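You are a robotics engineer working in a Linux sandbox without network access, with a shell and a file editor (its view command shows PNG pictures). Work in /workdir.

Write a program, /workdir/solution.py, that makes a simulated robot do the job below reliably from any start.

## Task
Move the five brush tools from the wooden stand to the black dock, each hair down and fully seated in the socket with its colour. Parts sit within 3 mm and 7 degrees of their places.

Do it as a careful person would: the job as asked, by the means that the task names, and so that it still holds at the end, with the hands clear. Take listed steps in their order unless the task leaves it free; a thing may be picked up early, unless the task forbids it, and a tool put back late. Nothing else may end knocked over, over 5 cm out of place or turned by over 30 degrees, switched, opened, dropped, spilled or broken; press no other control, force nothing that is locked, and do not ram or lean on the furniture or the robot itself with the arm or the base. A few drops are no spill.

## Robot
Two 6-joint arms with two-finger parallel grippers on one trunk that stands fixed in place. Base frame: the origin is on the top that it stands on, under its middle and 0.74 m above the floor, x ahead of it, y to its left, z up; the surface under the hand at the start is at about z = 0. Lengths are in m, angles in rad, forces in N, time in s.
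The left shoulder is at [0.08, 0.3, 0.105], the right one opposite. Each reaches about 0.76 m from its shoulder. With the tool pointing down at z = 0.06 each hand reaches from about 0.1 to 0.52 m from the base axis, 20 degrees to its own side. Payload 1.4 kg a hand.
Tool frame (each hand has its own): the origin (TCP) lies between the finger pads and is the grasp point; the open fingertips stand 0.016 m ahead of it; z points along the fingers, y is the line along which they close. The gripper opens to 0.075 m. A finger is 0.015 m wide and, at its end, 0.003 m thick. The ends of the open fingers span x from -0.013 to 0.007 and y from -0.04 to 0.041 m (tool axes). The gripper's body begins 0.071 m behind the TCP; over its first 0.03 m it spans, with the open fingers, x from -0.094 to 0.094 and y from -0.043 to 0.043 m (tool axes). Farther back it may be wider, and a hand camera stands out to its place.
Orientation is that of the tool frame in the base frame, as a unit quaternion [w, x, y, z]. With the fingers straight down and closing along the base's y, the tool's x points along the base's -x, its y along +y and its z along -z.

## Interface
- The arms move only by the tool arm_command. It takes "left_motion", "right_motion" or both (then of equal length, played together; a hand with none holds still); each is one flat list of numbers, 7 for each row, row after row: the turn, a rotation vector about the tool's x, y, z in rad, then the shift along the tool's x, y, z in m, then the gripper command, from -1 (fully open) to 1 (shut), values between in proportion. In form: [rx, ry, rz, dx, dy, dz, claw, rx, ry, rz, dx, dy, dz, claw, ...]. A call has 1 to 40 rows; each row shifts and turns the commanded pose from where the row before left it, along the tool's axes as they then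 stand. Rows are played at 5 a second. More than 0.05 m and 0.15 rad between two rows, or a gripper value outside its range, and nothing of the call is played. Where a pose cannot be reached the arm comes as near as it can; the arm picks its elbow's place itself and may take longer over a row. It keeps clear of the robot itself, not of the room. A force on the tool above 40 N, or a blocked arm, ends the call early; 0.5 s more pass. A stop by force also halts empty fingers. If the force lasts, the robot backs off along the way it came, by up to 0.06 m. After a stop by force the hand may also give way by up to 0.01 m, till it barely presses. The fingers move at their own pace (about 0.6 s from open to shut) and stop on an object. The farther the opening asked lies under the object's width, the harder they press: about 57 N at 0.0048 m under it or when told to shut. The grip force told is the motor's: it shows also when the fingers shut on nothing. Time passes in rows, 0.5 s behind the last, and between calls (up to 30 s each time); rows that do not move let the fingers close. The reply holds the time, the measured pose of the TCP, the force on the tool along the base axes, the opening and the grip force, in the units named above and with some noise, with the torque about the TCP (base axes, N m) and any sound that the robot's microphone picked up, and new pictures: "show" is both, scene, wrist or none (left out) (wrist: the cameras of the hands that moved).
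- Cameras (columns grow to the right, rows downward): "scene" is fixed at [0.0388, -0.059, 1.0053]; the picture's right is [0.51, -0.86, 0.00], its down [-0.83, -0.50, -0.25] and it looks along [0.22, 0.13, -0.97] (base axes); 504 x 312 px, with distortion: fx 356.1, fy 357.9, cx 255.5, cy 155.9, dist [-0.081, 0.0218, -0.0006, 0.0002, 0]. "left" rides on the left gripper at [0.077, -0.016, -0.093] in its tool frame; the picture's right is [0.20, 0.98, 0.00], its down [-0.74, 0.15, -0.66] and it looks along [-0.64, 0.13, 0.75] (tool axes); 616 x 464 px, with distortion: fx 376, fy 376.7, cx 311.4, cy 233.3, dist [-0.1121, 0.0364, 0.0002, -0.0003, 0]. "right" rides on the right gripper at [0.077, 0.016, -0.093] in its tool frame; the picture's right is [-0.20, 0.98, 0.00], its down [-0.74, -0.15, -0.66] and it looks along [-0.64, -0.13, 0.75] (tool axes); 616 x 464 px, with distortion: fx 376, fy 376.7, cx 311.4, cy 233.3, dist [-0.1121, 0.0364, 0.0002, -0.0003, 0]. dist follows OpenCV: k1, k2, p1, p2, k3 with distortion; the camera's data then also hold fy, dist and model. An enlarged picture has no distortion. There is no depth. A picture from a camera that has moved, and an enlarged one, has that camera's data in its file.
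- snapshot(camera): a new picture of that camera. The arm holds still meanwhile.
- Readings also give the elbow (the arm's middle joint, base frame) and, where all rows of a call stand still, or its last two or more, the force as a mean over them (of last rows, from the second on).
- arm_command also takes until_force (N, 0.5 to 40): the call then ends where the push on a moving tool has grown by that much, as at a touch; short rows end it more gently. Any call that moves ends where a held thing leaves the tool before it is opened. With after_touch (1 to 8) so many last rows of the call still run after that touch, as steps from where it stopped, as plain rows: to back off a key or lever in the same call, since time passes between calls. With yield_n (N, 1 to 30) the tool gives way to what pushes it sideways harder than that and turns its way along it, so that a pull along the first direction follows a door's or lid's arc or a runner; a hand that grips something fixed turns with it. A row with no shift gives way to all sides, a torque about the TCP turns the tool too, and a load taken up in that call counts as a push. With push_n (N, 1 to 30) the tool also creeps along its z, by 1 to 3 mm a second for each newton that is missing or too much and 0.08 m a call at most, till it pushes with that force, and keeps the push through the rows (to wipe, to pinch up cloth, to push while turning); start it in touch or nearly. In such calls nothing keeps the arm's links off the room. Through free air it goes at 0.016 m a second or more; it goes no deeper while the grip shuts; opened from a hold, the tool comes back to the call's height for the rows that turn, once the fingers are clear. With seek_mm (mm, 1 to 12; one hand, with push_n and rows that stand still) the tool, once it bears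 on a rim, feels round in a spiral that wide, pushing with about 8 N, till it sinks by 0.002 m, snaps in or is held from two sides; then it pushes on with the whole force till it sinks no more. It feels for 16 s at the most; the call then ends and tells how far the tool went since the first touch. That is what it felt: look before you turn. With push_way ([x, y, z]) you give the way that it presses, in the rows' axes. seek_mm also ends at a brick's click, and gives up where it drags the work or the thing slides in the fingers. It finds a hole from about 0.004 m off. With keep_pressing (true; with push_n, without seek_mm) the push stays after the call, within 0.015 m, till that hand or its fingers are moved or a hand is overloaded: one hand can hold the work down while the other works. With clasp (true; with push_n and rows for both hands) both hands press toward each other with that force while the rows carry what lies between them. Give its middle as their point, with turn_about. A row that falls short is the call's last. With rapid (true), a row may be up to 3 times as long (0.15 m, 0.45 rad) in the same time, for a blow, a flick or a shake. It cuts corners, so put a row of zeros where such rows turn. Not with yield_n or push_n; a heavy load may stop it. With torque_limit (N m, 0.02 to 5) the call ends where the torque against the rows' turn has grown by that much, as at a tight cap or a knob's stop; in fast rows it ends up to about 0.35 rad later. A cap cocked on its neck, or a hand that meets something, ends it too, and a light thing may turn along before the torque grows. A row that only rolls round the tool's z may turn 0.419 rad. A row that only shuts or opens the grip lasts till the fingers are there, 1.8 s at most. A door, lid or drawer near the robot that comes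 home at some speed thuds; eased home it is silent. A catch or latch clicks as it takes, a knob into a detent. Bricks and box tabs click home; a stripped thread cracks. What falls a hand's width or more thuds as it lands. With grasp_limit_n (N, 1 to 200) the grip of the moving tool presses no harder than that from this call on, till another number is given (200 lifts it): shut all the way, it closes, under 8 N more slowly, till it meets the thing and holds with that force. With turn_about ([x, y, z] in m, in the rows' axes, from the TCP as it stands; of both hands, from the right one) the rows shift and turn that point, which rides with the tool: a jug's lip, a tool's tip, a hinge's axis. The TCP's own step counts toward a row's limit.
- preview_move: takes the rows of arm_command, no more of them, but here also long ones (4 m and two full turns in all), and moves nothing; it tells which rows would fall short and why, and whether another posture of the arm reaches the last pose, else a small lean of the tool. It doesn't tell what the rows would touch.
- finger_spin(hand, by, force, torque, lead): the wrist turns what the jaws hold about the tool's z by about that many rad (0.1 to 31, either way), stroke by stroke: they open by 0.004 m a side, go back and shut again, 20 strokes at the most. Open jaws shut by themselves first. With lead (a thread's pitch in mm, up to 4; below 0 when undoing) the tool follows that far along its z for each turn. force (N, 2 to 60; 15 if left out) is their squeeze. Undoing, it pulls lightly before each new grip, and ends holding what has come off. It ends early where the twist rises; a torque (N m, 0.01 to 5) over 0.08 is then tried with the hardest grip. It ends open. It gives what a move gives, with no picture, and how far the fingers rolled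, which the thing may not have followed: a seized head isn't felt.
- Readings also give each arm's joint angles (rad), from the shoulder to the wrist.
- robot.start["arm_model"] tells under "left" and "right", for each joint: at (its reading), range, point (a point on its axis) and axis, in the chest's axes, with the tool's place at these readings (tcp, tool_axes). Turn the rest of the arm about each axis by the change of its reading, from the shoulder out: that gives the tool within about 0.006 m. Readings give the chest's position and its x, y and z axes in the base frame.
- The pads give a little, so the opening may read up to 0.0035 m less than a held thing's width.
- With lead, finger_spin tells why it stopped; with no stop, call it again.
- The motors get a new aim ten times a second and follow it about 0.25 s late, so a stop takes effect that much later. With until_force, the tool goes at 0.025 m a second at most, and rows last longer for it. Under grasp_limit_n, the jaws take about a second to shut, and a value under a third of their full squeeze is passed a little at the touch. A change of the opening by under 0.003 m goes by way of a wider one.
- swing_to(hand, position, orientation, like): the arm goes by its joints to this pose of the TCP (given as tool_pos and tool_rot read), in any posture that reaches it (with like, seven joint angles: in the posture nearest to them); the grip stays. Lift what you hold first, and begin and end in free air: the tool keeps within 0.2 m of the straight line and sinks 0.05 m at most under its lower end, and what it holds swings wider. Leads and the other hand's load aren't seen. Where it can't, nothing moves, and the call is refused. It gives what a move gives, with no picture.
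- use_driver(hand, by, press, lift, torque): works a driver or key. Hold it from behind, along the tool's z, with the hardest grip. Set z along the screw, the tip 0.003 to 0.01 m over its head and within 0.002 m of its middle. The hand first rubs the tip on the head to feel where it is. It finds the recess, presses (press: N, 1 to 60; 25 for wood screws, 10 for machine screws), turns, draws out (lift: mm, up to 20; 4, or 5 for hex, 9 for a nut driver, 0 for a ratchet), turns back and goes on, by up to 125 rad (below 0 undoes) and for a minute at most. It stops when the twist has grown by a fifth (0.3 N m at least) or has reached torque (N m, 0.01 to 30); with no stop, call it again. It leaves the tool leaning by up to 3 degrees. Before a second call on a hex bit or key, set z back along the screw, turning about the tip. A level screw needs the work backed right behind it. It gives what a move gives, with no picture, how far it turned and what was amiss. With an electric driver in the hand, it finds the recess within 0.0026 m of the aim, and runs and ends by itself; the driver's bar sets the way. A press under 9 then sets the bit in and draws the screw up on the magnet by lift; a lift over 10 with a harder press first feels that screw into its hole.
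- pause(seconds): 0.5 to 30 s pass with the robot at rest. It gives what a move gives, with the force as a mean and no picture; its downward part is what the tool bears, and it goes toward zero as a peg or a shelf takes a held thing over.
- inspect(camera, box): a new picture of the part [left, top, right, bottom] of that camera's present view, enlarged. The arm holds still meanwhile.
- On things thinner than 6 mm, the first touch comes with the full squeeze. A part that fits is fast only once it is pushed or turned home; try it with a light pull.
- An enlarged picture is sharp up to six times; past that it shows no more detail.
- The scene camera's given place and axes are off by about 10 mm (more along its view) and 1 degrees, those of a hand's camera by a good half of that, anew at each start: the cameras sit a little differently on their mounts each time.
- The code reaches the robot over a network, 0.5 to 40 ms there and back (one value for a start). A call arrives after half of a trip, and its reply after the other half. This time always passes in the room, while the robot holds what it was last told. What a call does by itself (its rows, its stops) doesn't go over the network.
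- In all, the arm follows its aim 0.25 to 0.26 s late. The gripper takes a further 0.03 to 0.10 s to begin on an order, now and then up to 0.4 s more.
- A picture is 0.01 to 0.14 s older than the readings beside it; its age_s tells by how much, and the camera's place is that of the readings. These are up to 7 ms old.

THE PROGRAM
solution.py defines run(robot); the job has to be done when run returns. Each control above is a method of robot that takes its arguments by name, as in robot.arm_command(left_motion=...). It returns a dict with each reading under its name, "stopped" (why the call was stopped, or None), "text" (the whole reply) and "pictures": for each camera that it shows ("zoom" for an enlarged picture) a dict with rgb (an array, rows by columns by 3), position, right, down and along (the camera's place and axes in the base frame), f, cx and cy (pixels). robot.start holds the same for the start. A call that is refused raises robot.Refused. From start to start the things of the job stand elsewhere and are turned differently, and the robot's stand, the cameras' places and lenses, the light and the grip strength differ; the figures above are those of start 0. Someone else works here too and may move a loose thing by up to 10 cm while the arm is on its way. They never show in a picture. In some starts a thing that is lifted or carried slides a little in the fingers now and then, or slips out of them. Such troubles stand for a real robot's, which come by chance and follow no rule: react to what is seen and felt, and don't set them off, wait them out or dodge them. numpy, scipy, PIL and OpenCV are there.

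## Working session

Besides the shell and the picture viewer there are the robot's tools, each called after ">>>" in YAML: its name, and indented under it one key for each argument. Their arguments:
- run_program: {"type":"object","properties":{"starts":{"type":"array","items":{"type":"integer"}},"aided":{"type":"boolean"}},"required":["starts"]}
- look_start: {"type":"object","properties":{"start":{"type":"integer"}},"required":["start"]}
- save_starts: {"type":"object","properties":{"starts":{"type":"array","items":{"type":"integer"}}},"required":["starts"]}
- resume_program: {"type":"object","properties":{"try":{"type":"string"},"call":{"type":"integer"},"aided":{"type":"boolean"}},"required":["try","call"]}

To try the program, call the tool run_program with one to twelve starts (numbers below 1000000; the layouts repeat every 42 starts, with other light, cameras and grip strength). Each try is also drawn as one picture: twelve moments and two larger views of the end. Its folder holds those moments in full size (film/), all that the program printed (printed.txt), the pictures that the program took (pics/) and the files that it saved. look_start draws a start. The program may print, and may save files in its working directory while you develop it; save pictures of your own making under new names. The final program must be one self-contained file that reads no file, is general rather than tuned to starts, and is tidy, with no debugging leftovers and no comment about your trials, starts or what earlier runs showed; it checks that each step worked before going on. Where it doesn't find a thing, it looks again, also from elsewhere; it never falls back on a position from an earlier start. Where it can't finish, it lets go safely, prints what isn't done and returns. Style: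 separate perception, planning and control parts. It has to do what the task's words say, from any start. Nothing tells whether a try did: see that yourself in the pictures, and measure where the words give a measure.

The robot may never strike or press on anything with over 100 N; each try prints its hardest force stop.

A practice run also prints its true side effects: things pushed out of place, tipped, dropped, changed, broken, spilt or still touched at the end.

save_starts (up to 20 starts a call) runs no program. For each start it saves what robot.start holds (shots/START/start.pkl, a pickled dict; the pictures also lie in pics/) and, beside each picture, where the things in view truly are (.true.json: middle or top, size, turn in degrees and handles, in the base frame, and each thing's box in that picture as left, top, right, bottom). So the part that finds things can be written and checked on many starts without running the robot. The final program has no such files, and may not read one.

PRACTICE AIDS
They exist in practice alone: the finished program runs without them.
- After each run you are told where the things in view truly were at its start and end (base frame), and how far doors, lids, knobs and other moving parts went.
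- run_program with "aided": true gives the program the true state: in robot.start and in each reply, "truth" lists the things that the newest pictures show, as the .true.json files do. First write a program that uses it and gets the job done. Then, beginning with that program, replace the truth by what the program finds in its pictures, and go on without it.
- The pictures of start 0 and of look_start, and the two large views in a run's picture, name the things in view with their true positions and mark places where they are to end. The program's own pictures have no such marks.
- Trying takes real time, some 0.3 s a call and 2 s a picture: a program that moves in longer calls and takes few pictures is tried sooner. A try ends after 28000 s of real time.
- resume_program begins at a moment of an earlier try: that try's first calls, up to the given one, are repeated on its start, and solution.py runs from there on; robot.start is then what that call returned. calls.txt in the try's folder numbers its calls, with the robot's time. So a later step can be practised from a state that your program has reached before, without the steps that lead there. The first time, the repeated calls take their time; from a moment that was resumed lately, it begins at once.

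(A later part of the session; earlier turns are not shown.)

>>> run_program:
  starts: [5041,5042,5043,5044,5045,5046,7039,7040,7041,7042,7043,7044]

```text
start 5041: the program ran to its end; ended at 229 s after 131 calls; force stops 0; side effects: none; picture: runs/056_start5041/film.png
truly, at the start (base frame, m): yellow brush tool middle [0.28, 0.104, 0.071], turned -45.0 degrees; blue brush tool middle [0.235, -0.018, 0.071], turned -130.0 degrees; red brush tool middle [0.292, 0.03, 0.071], turned 0.0 degrees; white brush tool middle [0.223, 0.056, 0.071], turned -100.0 degrees; green brush tool middle [0.305, -0.044, 0.071], turned -20.0 degrees; leaflet middle [0.553, -0.2, 0.133], turned -86.0 degrees; drying stand middle [0.261, 0.024, 0.041], turned -80.0 degrees
truly, at the end (base frame, m): yellow brush tool middle [0.275, -0.232, 0.071], turned -90.0 degrees; blue brush tool middle [0.275, -0.348, 0.071], turned 90.0 degrees; red brush tool middle [0.275, -0.174, 0.071], turned 90.0 degrees; white brush tool middle [0.275, -0.406, 0.071], turned 90.0 degrees; green brush tool middle [0.275, -0.29, 0.071], turned -90.0 degrees; leaflet middle [0.553, -0.2, 0.133], turned -86.0 degrees
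All five brushes are seated in their sockets.

start 5042: the program ran to its end; ended at 232 s after 146 calls; force stops 0; side effects: none; picture: runs/056_start5042/film.png
truly, at the start (base frame, m): yellow brush tool middle [0.419, 0.221, 0.071], turned -75.0 degrees; blue brush tool middle [0.321, 0.137, 0.071], turned -160.0 degrees; red brush tool middle [0.394, 0.151, 0.071], turned -30.0 degrees; white brush tool middle [0.347, 0.208, 0.071], turned -130.0 degrees; green brush tool middle [0.369, 0.08, 0.071], turned -50.0 degrees; drying stand middle [0.364, 0.161, 0.041], turned -110.0 degrees; leaflet middle [0.641, -0.069, 0.133], turned -85.0 degrees
truly, at the end (base frame, m): yellow brush tool middle [0.325, -0.132, 0.071], turned -90.0 degrees; blue brush tool middle [0.325, -0.248, 0.071], turned -90.0 degrees; red brush tool middle [0.325, -0.074, 0.071], turned -90.0 degrees; white brush tool middle [0.325, -0.306, 0.071], turned 90.0 degrees; green brush tool middle [0.325, -0.19, 0.071], turned -90.0 degrees; drying stand middle [0.364, 0.161, 0.041], turned -110.0 degrees
All five brushes are seated in their sockets.

start 5043: the program ran to its end; ended at 272 s after 147 calls; force stops 0; side effects: none; picture: runs/056_start5043/film.png
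truly, at the start (base frame, m): yellow brush tool middle [0.438, 0.208, 0.071], turned -70.0 degrees; blue brush tool middle [0.347, 0.116, 0.071], turned -155.0 degrees; red brush tool middle [0.418, 0.135, 0.071], turned -25.0 degrees; white brush tool middle [0.366, 0.188, 0.071], turned -125.0 degrees; green brush tool middle [0.399, 0.063, 0.071], turned -45.0 degrees; drying stand middle [0.387, 0.144, 0.041], turned -105.0 degrees; leaflet middle [0.623, -0.047, 0.133], turned -97.0 degrees
truly, at the end (base frame, m): yellow brush tool middle [0.325, -0.132, 0.071], turned -91.0 degrees; blue brush tool middle [0.325, -0.248, 0.071], turned -90.0 degrees; red brush tool middle [0.325, -0.074, 0.071], turned -90.0 degrees; white brush tool middle [0.325, -0.306, 0.071], turned -90.0 degrees; green brush tool middle [0.325, -0.19, 0.071], turned -90.0 degrees; drying stand middle [0.387, 0.144, 0.041], turned -105.0 degrees
All five brushes are seated in their sockets.

start 5044: the program ran to its end; ended at 218 s after 136 calls; force stops 0; side effects: none; picture: runs/056_start5044/film.png
truly, at the start (base frame, m): yellow brush tool middle [0.366, 0.325, 0.071], turned -88.0 degrees; blue brush tool middle [0.25, 0.266, 0.071], turned -173.0 degrees; red brush tool middle [0.324, 0.262, 0.071], turned -43.0 degrees; white brush tool middle [0.292, 0.329, 0.071], turned -143.0 degrees; green brush tool middle [0.283, 0.2, 0.071], turned -63.0 degrees; drying stand middle [0.298, 0.28, 0.041], turned -123.0 degrees; leaflet middle [0.574, 0.076, 0.133], turned -95.0 degrees
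truly, at the end (base frame, m): yellow brush tool middle [0.275, -0.032, 0.071], turned -90.0 degrees; blue brush tool middle [0.275, -0.148, 0.071], turned 90.0 degrees; red brush tool middle [0.275, 0.026, 0.071], turned -90.0 degrees; white brush tool middle [0.275, -0.206, 0.071], turned 90.0 degrees; green brush tool middle [0.275, -0.09, 0.071], turned -90.0 degrees; drying stand middle [0.298, 0.28, 0.041], turned -123.0 degrees
All five brushes are seated in their sockets.

start 5045: the program ran to its end; ended at 1760 s after 571 calls; force stops 0; side effects: none; picture: runs/056_start5045/film.png
truly, at the start (base frame, m): yellow brush tool middle [0.274, 0.139, 0.071], turned -64.0 degrees; blue brush tool middle [0.192, 0.039, 0.071], turned -149.0 degrees; red brush tool middle [0.261, 0.065, 0.071], turned -19.0 degrees; white brush tool middle [0.204, 0.113, 0.071], turned -119.0 degrees; green brush tool middle [0.249, -0.009, 0.071], turned -39.0 degrees; leaflet middle [0.528, -0.055, 0.133], turned -86.0 degrees; drying stand middle [0.23, 0.07, 0.041], turned -99.0 degrees
truly, at the end (base frame, m): yellow brush tool middle [0.325, -0.232, 0.071], turned -89.0 degrees; blue brush tool middle [0.325, -0.348, 0.071], turned 90.0 degrees; red brush tool middle [0.325, -0.174, 0.071], turned -90.0 degrees; white brush tool middle [0.3, -0.287, 0.022], turned 61.0 degrees; green brush tool middle [0.325, -0.29, 0.071], turned 90.0 degrees; drying stand middle [0.23, 0.07, 0.041], turned -99.0 degrees
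Trying again: the white brush has slipped out of the fingers
Trying again: the white brush does not lie where it seemed to
Trying again: the white brush has slipped out of the fingers
Not seated in the dock: white

start 5046: the program ran to its end; ended at 250 s after 125 calls; force stops 0; side effects: none; picture: runs/056_start5046/film.png
truly, at the start (base frame, m): yellow brush tool middle [0.214, 0.203, 0.071], turned -18.0 degrees; blue brush tool middle [0.23, 0.075, 0.071], turned -103.0 degrees; red brush tool middle [0.259, 0.143, 0.071], turned 27.0 degrees; white brush tool middle [0.185, 0.135, 0.071], turned -73.0 degrees; green brush tool middle [0.304, 0.083, 0.071], turned 7.0 degrees; drying stand middle [0.233, 0.124, 0.041], turned -53.0 degrees; leaflet middle [0.568, -0.048, 0.133], turned -83.0 degrees
truly, at the end (base frame, m): yellow brush tool middle [0.325, -0.132, 0.071], turned -90.0 degrees; blue brush tool middle [0.325, -0.248, 0.071], turned -91.0 degrees; red brush tool middle [0.325, -0.074, 0.071], turned -90.0 degrees; white brush tool middle [0.325, -0.306, 0.071], turned 89.0 degrees; green brush tool middle [0.325, -0.19, 0.071], turned -90.0 degrees; drying stand middle [0.233, 0.124, 0.041], turned -53.0 degrees
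All five brushes are seated in their sockets.

start 7039: the program ran to its end; ended at 788 s after 439 calls; force stops 0; side effects: none; picture: runs/056_start7039/film.png
truly, at the start (base frame, m): yellow brush tool middle [0.398, 0.177, 0.071], turned -65.0 degrees; blue brush tool middle [0.316, 0.078, 0.071], turned -150.0 degrees; red brush tool middle [0.385, 0.103, 0.071], turned -20.0 degrees; white brush tool middle [0.329, 0.151, 0.071], turned -120.0 degrees; green brush tool middle [0.372, 0.029, 0.071], turned -40.0 degrees; drying stand middle [0.354, 0.109, 0.041], turned -100.0 degrees; leaflet middle [0.607, -0.105, 0.133], turned -75.0 degrees
truly, at the end (base frame, m): yellow brush tool middle [0.275, -0.132, 0.071], turned -90.0 degrees; blue brush tool middle [0.275, -0.248, 0.071], turned -90.0 degrees; red brush tool middle [0.275, -0.074, 0.071], turned -90.0 degrees; white brush tool middle [0.275, -0.306, 0.071], turned -90.0 degrees; green brush tool middle [0.275, -0.19, 0.071], turned -91.0 degrees; drying stand middle [0.354, 0.109, 0.041], turned -100.0 degrees
Trying again: the white brush does not find the opening
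Trying again: the white brush does not find the opening
Trying again: the white brush does not find the opening
Trying again: the white brush does not find the opening
Trying again: the white brush does not find the opening
Trying again: the white brush has slipped out of the fingers
Trying again: the white brush is not where it was
Trying again: the stand is not where it was
Trying again: the white brush is not where it was
All five brushes are seated in their sockets.

start 7040: the program ran to its end; ended at 204 s after 123 calls; force stops 0; side effects: none; picture: runs/056_start7040/film.png
truly, at the start (base frame, m): yellow brush tool middle [0.249, 0.142, 0.071], turned -66.0 degrees; blue brush tool middle [0.165, 0.044, 0.071], turned -151.0 degrees; red brush tool middle [0.235, 0.068, 0.071], turned -21.0 degrees; white brush tool middle [0.179, 0.118, 0.071], turned -121.0 degrees; green brush tool middle [0.22, -0.005, 0.071], turned -41.0 degrees; leaflet middle [0.551, -0.144, 0.133], turned -70.0 degrees; drying stand middle [0.203, 0.075, 0.041], turned -101.0 degrees
truly, at the end (base frame, m): yellow brush tool middle [0.325, -0.132, 0.071], turned -90.0 degrees; blue brush tool middle [0.325, -0.248, 0.071], turned 90.0 degrees; red brush tool middle [0.325, -0.074, 0.071], turned -90.0 degrees; white brush tool middle [0.325, -0.306, 0.071], turned 90.0 degrees; green brush tool middle [0.325, -0.19, 0.071], turned -90.0 degrees; drying stand middle [0.203, 0.075, 0.041], turned -101.0 degrees
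All five brushes are seated in their sockets.

start 7041: the program ran to its end; ended at 225 s after 131 calls; force stops 0; side effects: none; picture: runs/056_start7041/film.png
truly, at the start (base frame, m): yellow brush tool middle [0.365, 0.209, 0.071], turned -26.0 degrees; blue brush tool middle [0.364, 0.08, 0.071], turned -111.0 degrees; red brush tool middle [0.402, 0.144, 0.071], turned 19.0 degrees; white brush tool middle [0.328, 0.145, 0.071], turned -81.0 degrees; green brush tool middle [0.438, 0.078, 0.071], turned -1.0 degrees; drying stand middle [0.374, 0.128, 0.041], turned -61.0 degrees; leaflet middle [0.658, -0.08, 0.133], turned -85.0 degrees
truly, at the end (base frame, m): yellow brush tool middle [0.325, -0.132, 0.071], turned -90.0 degrees; blue brush tool middle [0.325, -0.248, 0.071], turned -89.0 degrees; red brush tool middle [0.325, -0.074, 0.071], turned -90.0 degrees; white brush tool middle [0.325, -0.306, 0.071], turned -90.0 degrees; green brush tool middle [0.325, -0.19, 0.071], turned -90.0 degrees; drying stand middle [0.374, 0.128, 0.041], turned -61.0 degrees
All five brushes are seated in their sockets.

start 7042: the program ran to its end; ended at 274 s after 151 calls; force stops 0; side effects: none; picture: runs/056_start7042/film.png
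truly, at the start (base frame, m): yellow brush tool middle [0.363, 0.231, 0.071], turned -46.0 degrees; blue brush tool middle [0.317, 0.11, 0.071], turned -131.0 degrees; red brush tool middle [0.375, 0.157, 0.071], turned -1.0 degrees; white brush tool middle [0.305, 0.184, 0.071], turned -101.0 degrees; green brush tool middle [0.386, 0.083, 0.071], turned -21.0 degrees; drying stand middle [0.343, 0.152, 0.041], turned -81.0 degrees; leaflet middle [0.647, -0.172, 0.133], turned -95.0 degrees
truly, at the end (base frame, m): yellow brush tool middle [0.325, -0.132, 0.071], turned -90.0 degrees; blue brush tool middle [0.325, -0.248, 0.071], turned -90.0 degrees; red brush tool middle [0.325, -0.074, 0.071], turned -90.0 degrees; white brush tool middle [0.325, -0.306, 0.071], turned 90.0 degrees; green brush tool middle [0.325, -0.19, 0.071], turned -90.0 degrees; drying stand middle [0.343, 0.152, 0.041], turned -81.0 degrees
All five brushes are seated in their sockets.

start 7043: the program ran to its end; ended at 257 s after 146 calls; force stops 0; side effects: none; picture: runs/056_start7043/film.png
truly, at the start (base frame, m): yellow brush tool middle [0.392, 0.233, 0.071], turned -63.0 degrees; blue brush tool middle [0.313, 0.131, 0.071], turned -148.0 degrees; red brush tool middle [0.382, 0.159, 0.071], turned -18.0 degrees; white brush tool middle [0.324, 0.205, 0.071], turned -118.0 degrees; green brush tool middle [0.371, 0.085, 0.071], turned -38.0 degrees; drying stand middle [0.35, 0.163, 0.041], turned -98.0 degrees; leaflet middle [0.571, -0.028, 0.133], turned -92.0 degrees
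truly, at the end (base frame, m): yellow brush tool middle [0.275, -0.132, 0.071], turned -90.0 degrees; blue brush tool middle [0.275, -0.248, 0.071], turned -89.0 degrees; red brush tool middle [0.275, -0.074, 0.071], turned -90.0 degrees; white brush tool middle [0.275, -0.306, 0.071], turned 90.0 degrees; green brush tool middle [0.275, -0.19, 0.071], turned -90.0 degrees; drying stand middle [0.35, 0.163, 0.041], turned -98.0 degrees
All five brushes are seated in their sockets.

start 7044: the program ran to its end; ended at 248 s after 149 calls; force stops 0; side effects: none; picture: runs/056_start7044/film.png
truly, at the start (base frame, m): yellow brush tool middle [0.409, 0.243, 0.071], turned -79.0 degrees; blue brush tool middle [0.305, 0.167, 0.071], turned -164.0 degrees; red brush tool middle [0.378, 0.175, 0.071], turned -34.0 degrees; white brush tool middle [0.335, 0.235, 0.071], turned -134.0 degrees; green brush tool middle [0.348, 0.106, 0.071], turned -54.0 degrees; drying stand middle [0.349, 0.188, 0.041], turned -114.0 degrees; leaflet middle [0.638, -0.174, 0.133], turned -89.0 degrees
truly, at the end (base frame, m): yellow brush tool middle [0.325, -0.132, 0.071], turned -91.0 degrees; blue brush tool middle [0.325, -0.248, 0.071], turned 90.0 degrees; red brush tool middle [0.325, -0.074, 0.071], turned -90.0 degrees; white brush tool middle [0.325, -0.306, 0.071], turned 90.0 degrees; green brush tool middle [0.325, -0.19, 0.071], turned -90.0 degrees; drying stand middle [0.349, 0.188, 0.041], turned -114.0 degrees
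All five brushes are seated in their sockets.
```

```bash
cd /workdir; cat dev/story.sh; cat runs/056_start5045/printed.txt; sed -n 1,400p runs/056_start5045/calls.txt | cut -c1-170 | sed -n 60,330p
```

```text
#!/bin/bash
# short story of the rescues in runs
for d in "$@"; do echo "== $d"; grep -E "\] (TAKE |CLEAR|REFUGE|SETBACK|PRACTICE|STOPPED|LOOK_AT|Traceback|MOVE)|spot|FOUND" $d/dbg.txt | sed -E "s/Seat\(fixture=//; s/, yaw=.*//; s/np.float64//; s/the force on the tool changed by as much as was asked/force/; s/; the commanded pose.*//; s/stopped in //; s/PRACTICE //; s/ brush has slipped.*//; s/\[([0-9]+) [0-9]+\]/\1/; s/'axis'.*//; s/([0-9]\.[0-9]{2})[0-9]{3,}/\1/g; s/'//g" | awk '/LOOK_AT/{n++;next} / spot/{next} /SETBACK in play : the [a-z]*$/{next} /SETBACK in follow : row/{next} {if(n)printf "(%d looks) ",n; n=0; printf "%s | ",$0} END{print ""}'; done
Trying again: the white brush has slipped out of the fingers
Trying again: the white brush does not lie where it seemed to
Trying again: the white brush has slipped out of the fingers
Not seated in the dock: white
60 100.8 s arm_command
61 101.5 s arm_command
62 102.8 s arm_command
63 104.9 s arm_command
64 113.4 s arm_command
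65 114.4 s arm_command
66 114.4 s snapshot
67 115.4 s arm_command
68 118.2 s arm_command
69 118.2 s snapshot
70 120.8 s arm_command
71 121.6 s arm_command
72 122.3 s arm_command
73 123.8 s arm_command
74 124.5 s arm_command
75 125.8 s arm_command
76 126.9 s arm_command
77 127.0 s snapshot
78 137.3 s arm_command
79 137.3 s snapshot
80 138.3 s arm_command
81 140.3 s arm_command
82 140.3 s snapshot
83 141.9 s arm_command
84 143.2 s arm_command
85 145.1 s arm_command
86 149.4 s arm_command
87 150.1 s arm_command
88 151.5 s arm_command
89 154.1 s arm_command
90 158.9 s arm_command
91 158.9 s snapshot
92 168.0 s arm_command
93 168.9 s arm_command
94 168.9 s snapshot
95 174.5 s arm_command
96 174.5 s snapshot
97 179.7 s arm_command
98 185.4 s arm_command
99 185.4 s snapshot
100 187.6 s arm_command
101 187.6 s snapshot
102 196.1 s arm_command
103 196.1 s snapshot
104 202.5 s arm_command
105 202.5 s snapshot
106 214.2 s arm_command
107 214.2 s snapshot
108 221.7 s arm_command
109 221.8 s preview_move
110 227.1 s arm_command
111 230.2 s arm_command
112 230.2 s snapshot
113 233.1 s arm_command
114 233.8 s arm_command
115 233.8 s snapshot
116 237.7 s arm_command
117 241.3 s arm_command
118 247.5 s arm_command
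119 247.5 s snapshot
120 256.0 s arm_command
121 256.0 s snapshot
122 268.4 s arm_command
123 268.4 s snapshot
124 275.5 s arm_command
125 275.6 s preview_move
126 277.9 s arm_command
127 280.6 s arm_command
128 280.6 s snapshot
129 283.4 s arm_command
130 284.1 s arm_command
131 284.1 s snapshot
132 286.5 s arm_command
133 287.8 s arm_command
134 288.5 s arm_command
135 295.5 s arm_command
136 296.2 s arm_command
137 297.6 s arm_command
138 301.6 s arm_command
139 306.2 s arm_command
140 306.2 s snapshot
141 315.3 s arm_command
142 317.0 s arm_command
143 317.0 s snapshot
144 329.4 s arm_command
145 329.4 s snapshot
146 334.7 s arm_command
147 340.4 s arm_command
148 340.4 s snapshot
149 342.7 s arm_command
150 342.7 s snapshot
151 352.8 s arm_command
152 352.8 s snapshot
153 360.4 s arm_command
154 360.4 s snapshot
155 365.9 s arm_command
156 365.9 s snapshot
157 369.9 s arm_command
158 369.9 s snapshot
159 378.2 s arm_command
160 378.2 s snapshot
161 386.9 s arm_command
162 386.9 s snapshot
163 390.5 s arm_command
164 390.5 s snapshot
165 395.3 s arm_command
166 395.3 s snapshot
167 403.6 s arm_command
168 407.7 s arm_command
169 407.7 s snapshot
170 411.5 s arm_command
171 411.5 s snapshot
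172 422.8 s arm_command
173 424.1 s arm_command
174 424.1 s snapshot
175 430.5 s arm_command
176 430.5 s snapshot
177 439.2 s arm_command
178 439.2 s snapshot
179 448.1 s arm_command
180 448.1 s snapshot
181 452.4 s arm_command
182 452.4 s snapshot
183 457.3 s arm_command
184 457.3 s snapshot
185 467.5 s arm_command
186 467.5 s snapshot
187 476.5 s arm_command
188 477.4 s arm_command
189 477.4 s snapshot
190 482.9 s arm_command
191 487.0 s arm_command
192 487.0 s snapshot
193 496.9 s arm_command
194 498.4 s arm_command
195 498.4 s snapshot
196 508.6 s arm_command
197 510.1 s arm_command
198 513.5 s arm_command
199 513.5 s snapshot
200 524.0 s arm_command
201 526.5 s arm_command
202 526.5 s snapshot
203 534.2 s arm_command
204 534.2 s snapshot
205 541.6 s arm_command
206 547.4 s arm_command
207 547.4 s snapshot
208 551.7 s arm_command
209 551.7 s snapshot
210 561.7 s arm_command
211 563.6 s arm_command
212 563.6 s snapshot
213 573.9 s arm_command
214 574.8 s arm_command
215 574.8 s snapshot
216 584.1 s arm_command
217 584.1 s snapshot
218 589.5 s arm_command
219 598.1 s arm_command
220 599.4 s arm_command
221 599.4 s snapshot
222 602.0 s arm_command
223 602.0 s snapshot
224 611.3 s arm_command
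225 615.0 s arm_command
226 615.1 s snapshot
227 620.6 s arm_command
228 620.6 s snapshot
229 632.4 s arm_command
230 633.9 s arm_command
231 633.9 s snapshot
232 645.6 s arm_command
233 649.1 s arm_command
234 649.1 s snapshot
235 653.2 s arm_command
236 653.2 s snapshot
237 662.1 s arm_command
238 664.6 s arm_command
239 664.6 s snapshot
240 671.2 s arm_command
241 671.2 s snapshot
242 677.0 s arm_command
243 677.0 s snapshot
244 685.2 s arm_command
245 687.5 s arm_command
246 687.5 s snapshot
247 695.4 s arm_command
248 695.4 s snapshot
249 703.8 s arm_command
250 703.8 s snapshot
251 707.3 s arm_command
252 707.4 s snapshot
253 714.5 s arm_command
254 719.2 s arm_command
255 719.2 s snapshot
256 723.5 s arm_command
257 723.5 s snapshot
258 732.6 s arm_command
259 732.6 s snapshot
260 736.4 s arm_command
261 736.4 s snapshot
262 742.4 s arm_command
263 742.4 s snapshot
264 749.5 s arm_command
265 749.5 s snapshot
266 758.4 s arm_command
267 758.4 s snapshot
268 767.9 s arm_command
269 769.2 s arm_command
270 769.2 s snapshot
271 775.4 s arm_command
272 775.4 s snapshot
273 779.7 s arm_command
274 779.7 s snapshot
275 784.6 s arm_command
276 792.3 s arm_command
277 792.3 s snapshot
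278 793.3 s arm_command
279 795.3 s arm_command
280 796.0 s arm_command
281 796.1 s snapshot
282 797.6 s arm_command
283 798.4 s arm_command
284 799.1 s arm_command
285 799.8 s arm_command
286 801.1 s arm_command
287 802.8 s arm_command
288 809.4 s arm_command
289 809.4 s snapshot
290 810.6 s arm_command
291 811.3 s arm_command
292 812.2 s arm_command
293 815.0 s arm_command
294 815.1 s snapshot
295 816.1 s arm_command
296 816.8 s arm_command
297 817.5 s arm_command
298 818.2 s arm_command
299 819.0 s arm_command
300 820.5 s arm_command
301 821.2 s arm_command
302 822.5 s arm_command
303 823.6 s arm_command
304 823.6 s snapshot
305 828.1 s arm_command
306 832.7 s arm_command
307 832.7 s snapshot
308 841.6 s arm_command
309 842.7 s arm_command
310 842.7 s snapshot
311 848.2 s arm_command
312 848.2 s snapshot
313 853.1 s arm_command
314 858.1 s arm_command
315 858.1 s snapshot
316 860.5 s arm_command
317 860.5 s snapshot
318 870.2 s arm_command
319 870.3 s snapshot
320 877.6 s arm_command
321 877.6 s snapshot
322 882.9 s arm_command
323 882.9 s snapshot
324 886.9 s arm_command
325 886.9 s snapshot
326 895.2 s arm_command
327 895.2 s snapshot
328 903.2 s arm_command
329 903.2 s snapshot
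330 907.1 s arm_command
```

View /workdir/runs/056_start5045/film.png

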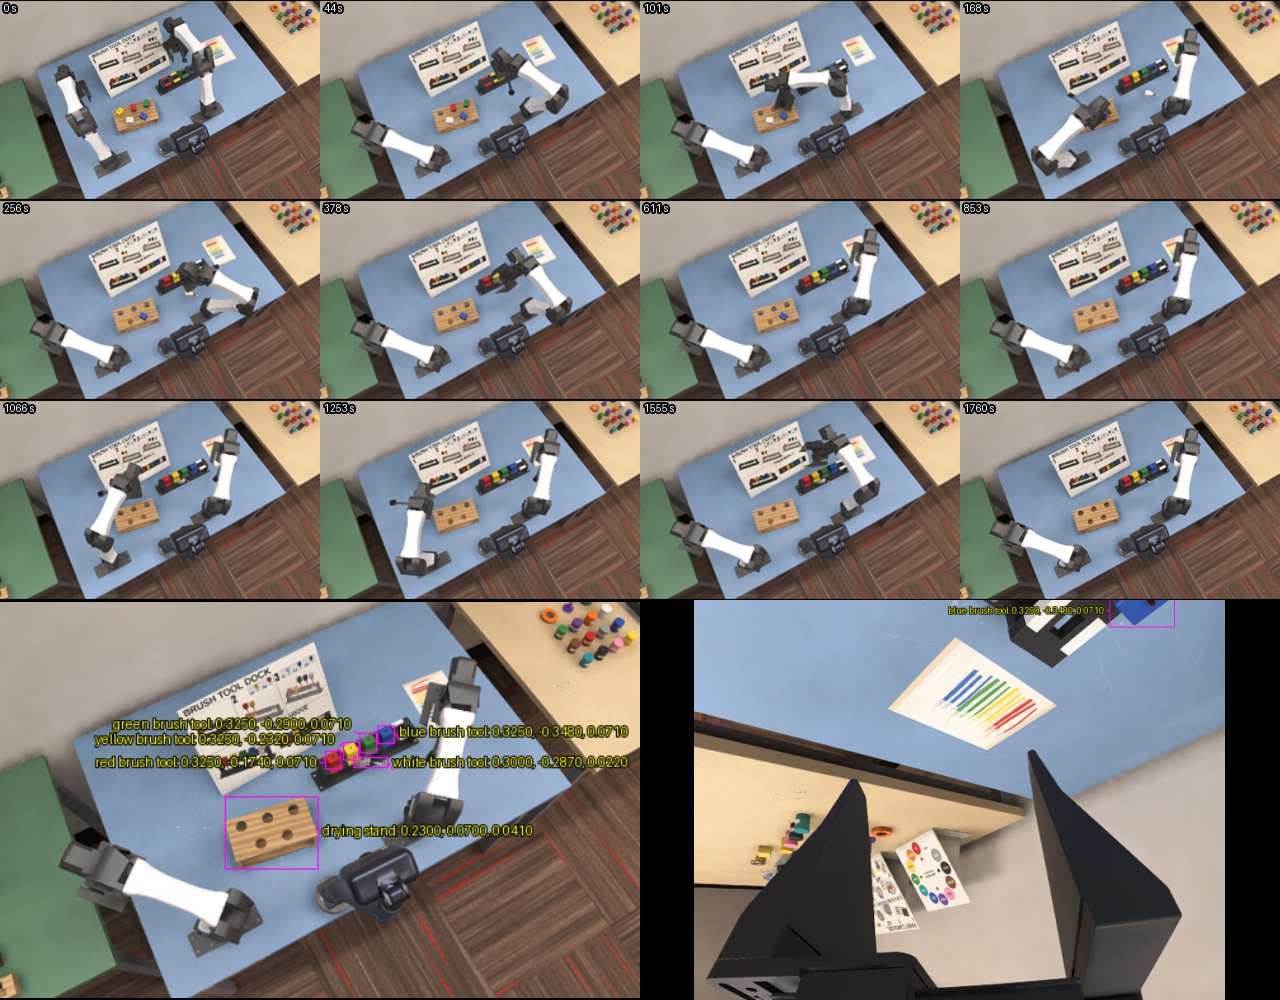

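```bash
cd /workdir/src; cat 0_head.py a_geometry.py b_shapes.py
```

```text
"""Moves the five brush tools from the wooden stand into the dock's sockets of their colours."""

import contextlib
import copy
import itertools
import math
from collections import namedtuple

import cv2
import numpy as np
from scipy.optimize import linear_sum_assignment
from scipy.spatial.transform import Rotation

# ---------------------------------------------------------------- geometry

def rotation(vector):
    """Rotation matrix of a rotation vector."""
    return cv2.Rodrigues(np.asarray(vector, float))[0]


def rotation_vector(matrix):
    return Rotation.from_matrix(matrix[:3, :3]).as_rotvec()


def frame(rot=None, place=(0, 0, 0)):
    pose = np.eye(4)
    if rot is not None:
        pose[:3, :3] = rot
    pose[:3, 3] = place
    return pose


def upright(place, yaw):
    return frame(rotation([0, 0, yaw]), place)


def inverse(pose):
    return frame(pose[:3, :3].T, -pose[:3, :3].T @ pose[:3, 3])


def moved(pose, points):
    return np.asarray(points) @ pose[:3, :3].T + pose[:3, 3]


def shifted(pose, shift):
    return frame(pose[:3, :3], pose[:3, 3] + shift)


def raised(pose, height):
    return shifted(pose, [0, 0, height])


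def backed(tool, distance):
    """The tool drawn back along its fingers."""
    return shifted(tool, -distance * tool[:3, 2])


def nudged(pose, step):
    """The pose turned by step[:3] and shifted by step[3:], in its own axes."""
    return pose @ frame(rotation(step[:3]), step[3:])


def turned(pose, vector, pivot):
    """The pose turned by a rotation vector in base axes about a point."""
    rot = rotation(vector)
    return frame(rot, pivot - rot @ pivot) @ pose


def offset(start, end):
    """The step that nudges start into end."""
    relative = inverse(start) @ end
    return np.r_[rotation_vector(relative), relative[:3, 3]]


def gap(one, other):
    """Distance and angle between two poses."""
    step = offset(one, other)
    return np.linalg.norm(step[3:]), np.linalg.norm(step[:3])


def yaw_of(pose):
    return math.atan2(pose[1, 0], pose[0, 0])


def lean_of(pose):
    return math.acos(min(1.0, pose[2, 2]))


def wrapped(angle, period=2 * math.pi):
    return (angle + period / 2) % period - period / 2


def hand_pose(place, heading, tilt):
    """Fingers down, leaning by tilt so that they point toward the heading."""
    return frame(rotation([0, 0, heading]) @ rotation([0, -tilt, 0]) @ np.diag([-1.0, 1, -1]), place)


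def heading_of(tool):
    """The level direction away from the hand's camera, across the line along which the fingers close."""
    return np.cross(tool[:3, 1], (0, 0, 1))


class Kinematics:
    """One arm: a base yaw, three parallel pitch joints, a side lean and a roll.

    It truly stands off its readings by self.errors: six of the joints, then a turn and a shift of its base.
    """

    JOINTS = [0, 1, 3, 4, 5, 6]
    CAMERA = (0.077, 0, -0.093)

    def __init__(self, model, chest):
        self.rest = np.array(model["at"])[self.JOINTS]
        self.low, self.high = np.array(model["range"])[self.JOINTS].T
        self.points = np.array(model["point"])[self.JOINTS] + chest
        self.axes = np.array(model["axis"])[self.JOINTS]
        self.axes /= np.linalg.norm(self.axes, axis=1)[:, None]
        self.twists = np.zeros((6, 4, 4))
        self.twists[:, :3, :3] = np.cross(np.eye(3), self.axes[:, None])
        self.twists[:, :3, 3] = np.cross(self.points, self.axes)
        left, _, right = np.linalg.svd(np.array(model["tool_axes"]).T)
        self.tool = frame(left @ right, np.array(model["tcp"]) + chest)
        self.base = self.points[0]
        self.wrist = self.points[5] + self.axes[5] * ((self.points[4] - self.points[5]) @ self.axes[5])
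        self.wrist_in_tool = moved(inverse(self.tool), self.wrist)
        self.shoulder = (np.linalg.norm((self.points[1] - self.base)[:2]), self.points[1][2])
        self.lengths = np.linalg.norm(np.diff([*self.points[1:4], self.wrist], axis=0), axis=1)
        self.signs = np.sign([self.axes[0][2], *self.axes[1:4, 1], self.axes[4][0], -self.axes[5][2]])
        self.zero = self.rest - self.signs * self._angles(self.tool)
        self.calibrate(np.zeros(12))

    def calibrate(self, errors):
        self.errors, self.into = errors, inverse(self.footing(errors))

    def footing(self, errors):
        return shifted(turned(np.eye(4), errors[6:9], self.base), errors[9:])

    def _angles(self, pose):
        wrist = pose[:3, :3] @ self.wrist_in_tool + pose[:3, 3]
        dx, dy = wrist[0] - self.base[0], wrist[1] - self.base[1]
        yaw = math.atan2(dy, dx)
        cos, sin = math.cos(yaw), math.sin(yaw)
        rot = np.array([[cos, sin, 0], [-sin, cos, 0], [0, 0, 1]]) @ pose[:3, :3]
        pitch = math.atan2(rot[0, 2], -rot[2, 2])
        side = math.asin(max(-1.0, min(1.0, rot[1, 2])))
        roll = math.atan2(rot[1, 0], rot[1, 1])
        upper, fore, last = self.lengths
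        out = math.hypot(dx, dy) - self.shoulder[0] - last * math.sin(pitch)
        up = wrist[2] - self.shoulder[1] + last * math.cos(pitch)
        bend = (out * out + up * up - upper * upper - fore * fore) / (2 * upper * fore)
        if abs(bend) > 1:
            return None
        bend = math.acos(bend)
        rise = math.atan2(up, out) + math.atan2(fore * math.sin(bend), upper + fore * math.cos(bend))
        return np.array([yaw, -rise, bend, rise - bend - pitch, side, roll])

    def solve(self, pose):
        """Joint angles of a pose, regardless of their limits; None beyond the arm's length."""
        angles = self._angles(pose)
        return None if angles is None else self.zero + self.signs * angles

    def pose_at(self, joints):
        """The tool's pose at these joint angles, or its poses at many sets of them."""
        pose = np.eye(4)
        for twist, turn in zip(self.twists, (joints - self.rest).T[..., None, None]):
            pose = pose @ (np.eye(4) + np.sin(turn) * twist + (1 - np.cos(turn)) * (twist @ twist))
        return pose @ self.tool

    def true_pose(self, joints, errors=None):
        """Where the tool truly is at these joint readings."""
        errors = self.errors if errors is None else errors
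        return self.footing(errors) @ self.pose_at(joints + errors[:6])

    def joints_for(self, pose):
        """What the joints read when the tool truly is at the pose."""
        joints = self.solve(self.into @ pose)
        return None if joints is None else joints - self.errors[:6]

    def wrist_room(self, x, y):
        """How far a wrist at this place keeps from its own base, the robot's pole and the line between them."""
        return np.minimum(np.minimum(np.hypot(x - self.base[0], y - self.base[1]) - 0.035, np.hypot(x, y) - 0.085), x - 0.05)

    def margin(self, pose):
        """How far, in rad, a true pose keeps from the joint limits, a stretched elbow and the robot's body."""
        joints = self.joints_for(pose)
        if joints is None:
            return -1.0
        bend = (joints[2] + self.errors[2] - self.zero[2]) * self.signs[2]
        wrist, camera = moved(pose, (self.wrist_in_tool, self.CAMERA))[:, :2]
        room = min(self.wrist_room(*wrist), np.hypot(*camera) - 0.07)
        return min((joints - self.low).min(), (self.high - joints).min(), (bend - 0.3) / 2.5, 3 * room)

    def lean_motor(self, pose):
        """Where the motor of the side lean is: it stands out from the wrist, away from the arm's base."""
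        wrist = moved(pose, self.wrist_in_tool)
        out = np.cross(pose[:3, 2], rotation([0, 0, self.bearing(wrist)])[:, 1])
        return wrist + 0.045 * out / np.linalg.norm(out)

    def bearing(self, point):
        return math.atan2(point[1] - self.base[1], point[0] - self.base[0])

    def within_reach(self, pose, pivot, most, margin=0.025):
        """The pose, leaning back toward the arm's base about pivot by as little as gives it this margin.

        If no lean does, it is the one that comes nearest, or None if that is not near.
        """
        bearing, least, nearest = self.bearing(pivot), margin - 0.03, None
        for lean in np.arange(0, most + 1e-6, 0.015):
            leaning = turned(pose, [lean * math.sin(bearing), -lean * math.cos(bearing), 0], pivot)
            room = self.margin(leaning)
            if room >= margin:
                return leaning
            if room > least + 0.002:
                least, nearest = room, leaning
        return nearest
# ---------------------------------------------------------------- shapes of the things

COLOURS = ("red", "yellow", "green", "blue", "white")
SURFACES = COLOURS + ("paint", "wood", "not wood", "dark", "any")

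# A brush's frame lies under the middle of its block, x along the long side. The frames of the
# stand and the dock lie in the middle of their top faces, x along the long side.
BLOCK = (0.036, 0.028, 0.034)
TENON = (0.024, 0.016, 0.012)
BLOCK_MIDDLE = np.array([0, 0, BLOCK[2] / 2])
KNOB = 0.0036
KNOB_TOP = 0.0414
FERRULE_DROP = 0.0254
BRUSH_DROP = 0.0635
SHAFT = 0.007

TOP = 0.082
STAND = (0.23, 0.12)
STAND_BOARD = 0.012
DOCK = (0.308, 0.056)
DOCK_PLATE = 0.012
DOCK_LEG = 0.008
DOCK_FOOT = (0.348, 0.069, 0.003)
SOCKET_PITCH = 0.058
LABEL = (0.040, 0.0128)
OPENINGS = {
    "stand": np.array([(-0.075, 0.032, 0), (0, 0.032, 0), (0.075, 0.032, 0), (-0.0375, -0.032, 0), (0.0375, -0.032, 0)]),
    "dock": np.array([(index * SOCKET_PITCH, 0, 0) for index in range(-2, 3)]),
}

FULL_OPENING = 0.075
# Outline of the finger on the +y side in tool axes, y counted from its inner face: up the inner
# edge, over the tip and down the outer edge.
FINGER_OUTLINE = np.array([
    (-0.0441, 0.0003, -0.0346), (-0.0075, -0.0003, 0.0134), (0.0030, 0.0, 0.0159),
    (0.0065, 0.0019, 0.0160), (0.0072, 0.0066, -0.0134), (0.0081, 0.0169, -0.0405)])
FINGER_ROOT = np.array([(0.009, 0.027, -0.058), (0.009, 0.0, -0.058), (-0.065, 0.0, -0.062), (-0.065, 0.027, -0.062)])
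# The finger's back, which sweeps out like a sail where the hand's camera cannot see it; y is its thickness.
FINGER_BACK = np.array([(-0.0075, 0.002, 0.0134), (-0.045, 0.011, -0.031), (-0.06, 0.015, -0.04),
                        (-0.087, 0.02, -0.051), (-0.089, 0.02, -0.066)])
# Where the left hand's camera is meant to sit on its gripper; the right one is its mirror image.
LEFT_MOUNT = frame(Rotation.from_matrix(np.array([[0.202, 0.979, 0.0], [-0.739, 0.152, -0.657],
                                                  [-0.643, 0.133, 0.754]]).T).as_matrix(), (0.0775, -0.0161, -0.0932))
MOUNTS = {"left": LEFT_MOUNT, "right": np.diag([1.0, -1, 1, 1]) @ LEFT_MOUNT @ np.diag([-1.0, 1, 1, 1])}


class Box:
    """A box of one surface, with edges rounded by some radius. Without a surface it only hides things."""

    def __init__(self, surface, size, middle, rounding=0.0, pose=None, outlined=True):
        self.surface, self.half, self.rounding, self.outlined = surface, np.array(size) / 2, rounding, outlined
        self.pose = frame(place=middle) if pose is None else pose @ frame(place=middle)
        self.into = inverse(self.pose)

    def placed(self, pose):
        return Box(self.surface, 2 * self.half, (0, 0, 0), self.rounding, pose @ self.pose, self.outlined)

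    def corners(self):
        return moved(self.pose, np.array(list(itertools.product((-1, 1), repeat=3))) * self.half)

    def entry(self, eye, points):
        """Where the rays from eye to points enter the box, as a share of their length; else inf."""
        start = moved(self.into, eye)
        rays = moved(self.into, points) - start
        rays[np.abs(rays) < 1e-9] = 1e-9
        half = self.half - 0.4 * self.rounding
        one, other = (-half - start) / rays, (half - start) / rays
        near, far = np.minimum(one, other).max(axis=-1), np.maximum(one, other).min(axis=-1)
        return np.where((near < far) & (far > 0), near, np.inf)

    def distance(self, points):
        """How far the points lie outside the box; below zero inside."""
        beyond = np.abs(moved(self.into, points)) - self.half + self.rounding
        return np.linalg.norm(np.maximum(beyond, 0), axis=-1) + np.minimum(beyond.max(axis=-1), 0) - self.rounding

    def outline(self, eye):
        """Its silhouette from eye, as (start, end, outward, surface) lines."""
        start = moved(self.into, eye)
        core = self.half - self.rounding
        for axis, one, other in itertools.product(range(3), (-1, 1), (-1, 1)):
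            first, second = (axis + 1) % 3, (axis + 2) % 3
            if (one * start[first] > self.half[first]) == (other * start[second] > self.half[second]):
                continue
            corner, along = np.zeros(3), np.eye(3)[axis]
            corner[[first, second]] = one * core[first], other * core[second]
            outward = np.cross(along, corner - start)
            outward *= np.sign(outward @ corner) / np.linalg.norm(outward)
            corner += self.rounding * outward
            yield (moved(self.pose, corner - core[axis] * along), moved(self.pose, corner + core[axis] * along),
                   self.pose[:3, :3] @ outward, self.surface)


TABLE = Box(None, (3, 3, 0.1), (0, 0, -0.05))


class Shape:
    """What a camera sees of a thing: boxes, lines drawn on their faces, and spots of known surface."""

    def __init__(self, boxes=(), lines=(), spots=()):
        self.boxes, self.lines, self.spots = list(boxes), list(lines), list(spots)

    def placed(self, pose):
        rot = pose[:3, :3]
        return Shape([box.placed(pose) for box in self.boxes],
                     [(moved(pose, start), moved(pose, end), rot @ outward, surface, rot @ normal)
                      for start, end, outward, surface, normal in self.lines],
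                     [(moved(pose, point), surface) for point, surface in self.spots])

    def __add__(self, other):
        return Shape(self.boxes + other.boxes, self.lines + other.lines, self.spots + other.spots)

    def edges(self, eye):
        """Lines to be expected from eye, as (start, end, outward, surface)."""
        for box in self.boxes:
            if box.surface and box.outlined:
                yield from box.outline(eye)
        for start, end, outward, surface, normal in self.lines:
            sight = eye - start
            if sight @ normal > 0.15 * np.linalg.norm(sight):
                yield start, end, outward, surface


def block_shape(colour):
    """A brush as far as it shows when it sits in a hole or socket."""
    spots = [(np.array([x, y, z]), colour) for x in (-0.012, 0.012) for y in (-0.009, 0.009) for z in (0.012, 0.028)]
    return Shape([Box(colour, BLOCK, (0, 0, BLOCK[2] / 2), 0.002)], spots=spots)


def head_shape(colour):
    """A brush's block with the tenon under it."""
    return block_shape(colour) + Shape([Box(colour, np.add(TENON, (0, 0, 0.006)), (0, 0, 0.003 - TENON[2] / 2), 0.0025)])


def brush_shape(colour):
    shaft = Box(None, (SHAFT, SHAFT, BRUSH_DROP - TENON[2]), (0, 0, -(BRUSH_DROP + TENON[2]) / 2))
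    return head_shape(colour) + Shape([shaft])


def held_shape(colour, eye):
    """A brush with the lines across it, from knob to hair, that tell how it leans toward or away from the eye."""
    axis = int(abs(eye[1]) > abs(eye[0]))
    front, across, up = np.sign(eye[axis]) * np.eye(3)[axis], np.eye(3)[1 - axis], np.eye(3)[2]
    half, lines = BLOCK[axis] / 2, []
    for forward, height, width in (
            (0, KNOB_TOP, 0.002), (KNOB / 2, BLOCK[2], 0.002), (0.0004 - half, BLOCK[2], 0.02),
            (half - 0.0005, BLOCK[2] + 0.0003, 0.02), (half, 0.0008, 0.02),
            (TENON[axis] / 2 - 0.0007, 0.0003 - TENON[2], 0.01), (SHAFT / 2, -FERRULE_DROP, 0.003), (0, -BRUSH_DROP, 0.002)):
        middle = forward * front + height * up
        lines.append((middle - across * width / 2, middle + across * width / 2, up, "any", front))
    return head_shape(colour) + Shape(lines=lines)


def unknown_block_shape():
    """A block of any colour that may be turned any way."""
    spots = [(np.array([x, y, z]), "paint") for x in (-0.008, 0.008) for y in (-0.008, 0.008) for z in (0.012, 0.03)]
    return Shape([Box(None, (0.04, 0.04, BLOCK[2]), (0, 0, BLOCK[2] / 2))], spots=spots)


def stand_shape():
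    length, width = STAND
    boxes = [Box("wood", (length, width, STAND_BOARD), (0, 0, z)) for z in (-STAND_BOARD / 2, STAND_BOARD / 2 - TOP)]
    boxes += [Box("wood", (STAND_BOARD, width, TOP), (side * (length - STAND_BOARD) / 2, 0, -TOP / 2))
              for side in (-1, 1)]
    spots = [(np.array([x, y, 0]), "wood") for x in np.linspace(-0.108, 0.108, 7) for y in (-0.054, 0, 0.054)]
    around = [(x, y) for x in np.linspace(-0.1, 0.1, 5) for y in (-0.073, 0.073)]
    around += [(x, y) for x in (-0.128, 0.128) for y in (-0.045, 0, 0.045)]
    return Shape(boxes, spots=spots + [(np.array([x, y, 0]), "not wood") for x, y in around])


def dock_shape(colours):
    """The dock, with a label wrapped over the plate's rim on both sides of each socket."""
    length, width = DOCK
    boxes = [Box("dark", (length, width, DOCK_PLATE), (0, 0, -DOCK_PLATE / 2), outlined=False),
             Box("dark", DOCK_FOOT, (0, 0, DOCK_FOOT[2] / 2 - TOP))]
    boxes += [Box("dark", (DOCK_LEG, width, TOP), (side * (length - DOCK_LEG) / 2, 0, -TOP / 2)) for side in (-1, 1)]
    along, across, up = np.eye(3)
    cuts = [-length / 2, *(x + end * LABEL[0] / 2 for x in OPENINGS["dock"][:, 0] for end in (-1, 1)), length / 2]
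    surfaces = ["dark", *(surface for colour in colours for surface in (colour, "dark"))]
    lines, spots = [], []
    for (start, end, surface), out in itertools.product(zip(cuts, cuts[1:], surfaces), (-across, across)):
        rim = np.outer((start, end), along) + out * width / 2
        inner, lower = rim - out * LABEL[1], rim - up * DOCK_PLATE
        lines += [(*lower, -up, surface, out), (*rim, out, surface, -out)]
        spots += [(point, surface) for point in np.linspace(*(rim + inner) / 2, 5)[1::2]]
        if surface != "dark":
            lines.append((*inner, -out, surface, up))
            for corner, outward in enumerate((-along, along)):
                lines += [(inner[corner], rim[corner], outward, surface, up), (lower[corner], rim[corner], outward, surface, out)]
    spots += [(socket + side * along * SOCKET_PITCH / 3, "dark") for socket in OPENINGS["dock"] for side in (-1, 1)]
    return Shape(boxes, lines, spots)


def fingers_shape(opening, eye):
    """The outlines of both fingers, in tool axes, as the hand's camera at eye sees them."""
    lines = []
    for side in (-1, 1):
        outline = finger_corners(side, opening)[:len(FINGER_OUTLINE)]
        for start, end in zip(outline, outline[1:]):
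            outward = np.cross(end - start, start - eye)
            outward *= np.sign(outward @ (start - outline.mean(axis=0))) / np.linalg.norm(outward)
            lines.append((start, end, outward, "dark", (eye - start) / np.linalg.norm(eye - start)))
    return Shape(lines=lines)


def finger_corners(side, opening):
    return (np.vstack([FINGER_OUTLINE, FINGER_ROOT]) + (0, opening / 2, 0)) * (1, side, 1)


def hand_spheres(mount, opening):
    """Middles (tool axes) and radii of spheres that cover the hand and some room around it, the camera's first."""
    spheres = [(*moved(mount, (0, 0, -back)), 0.024) for back in (0, 0.012)]
    spheres += [(*point, 0.016) for point in np.linspace(mount[:3, 3], (0, 0, -0.1), 5)]
    spheres += [(x, y, -0.086, 0.024) for x in (-0.08, -0.04, 0) for y in (-0.03, 0, 0.03)]
    spheres += [(-0.044, 0, z, 0.05) for z in (-0.13, -0.17)]
    for line in (np.vstack([FINGER_OUTLINE[1:], FINGER_ROOT[:2]]), FINGER_BACK, FINGER_BACK * (1, 0, 1)):
        for start, end in zip(line, line[1:]):
            points = np.linspace(start, end, math.ceil(math.dist(start, end) / 0.01), False)
            spheres += [(x, side * (y + opening / 2), z, 0.0025) for x, y, z in points for side in (-1, 1)]
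    spheres = np.array(spheres)
    return spheres[:, :3], spheres[:, 3]
```

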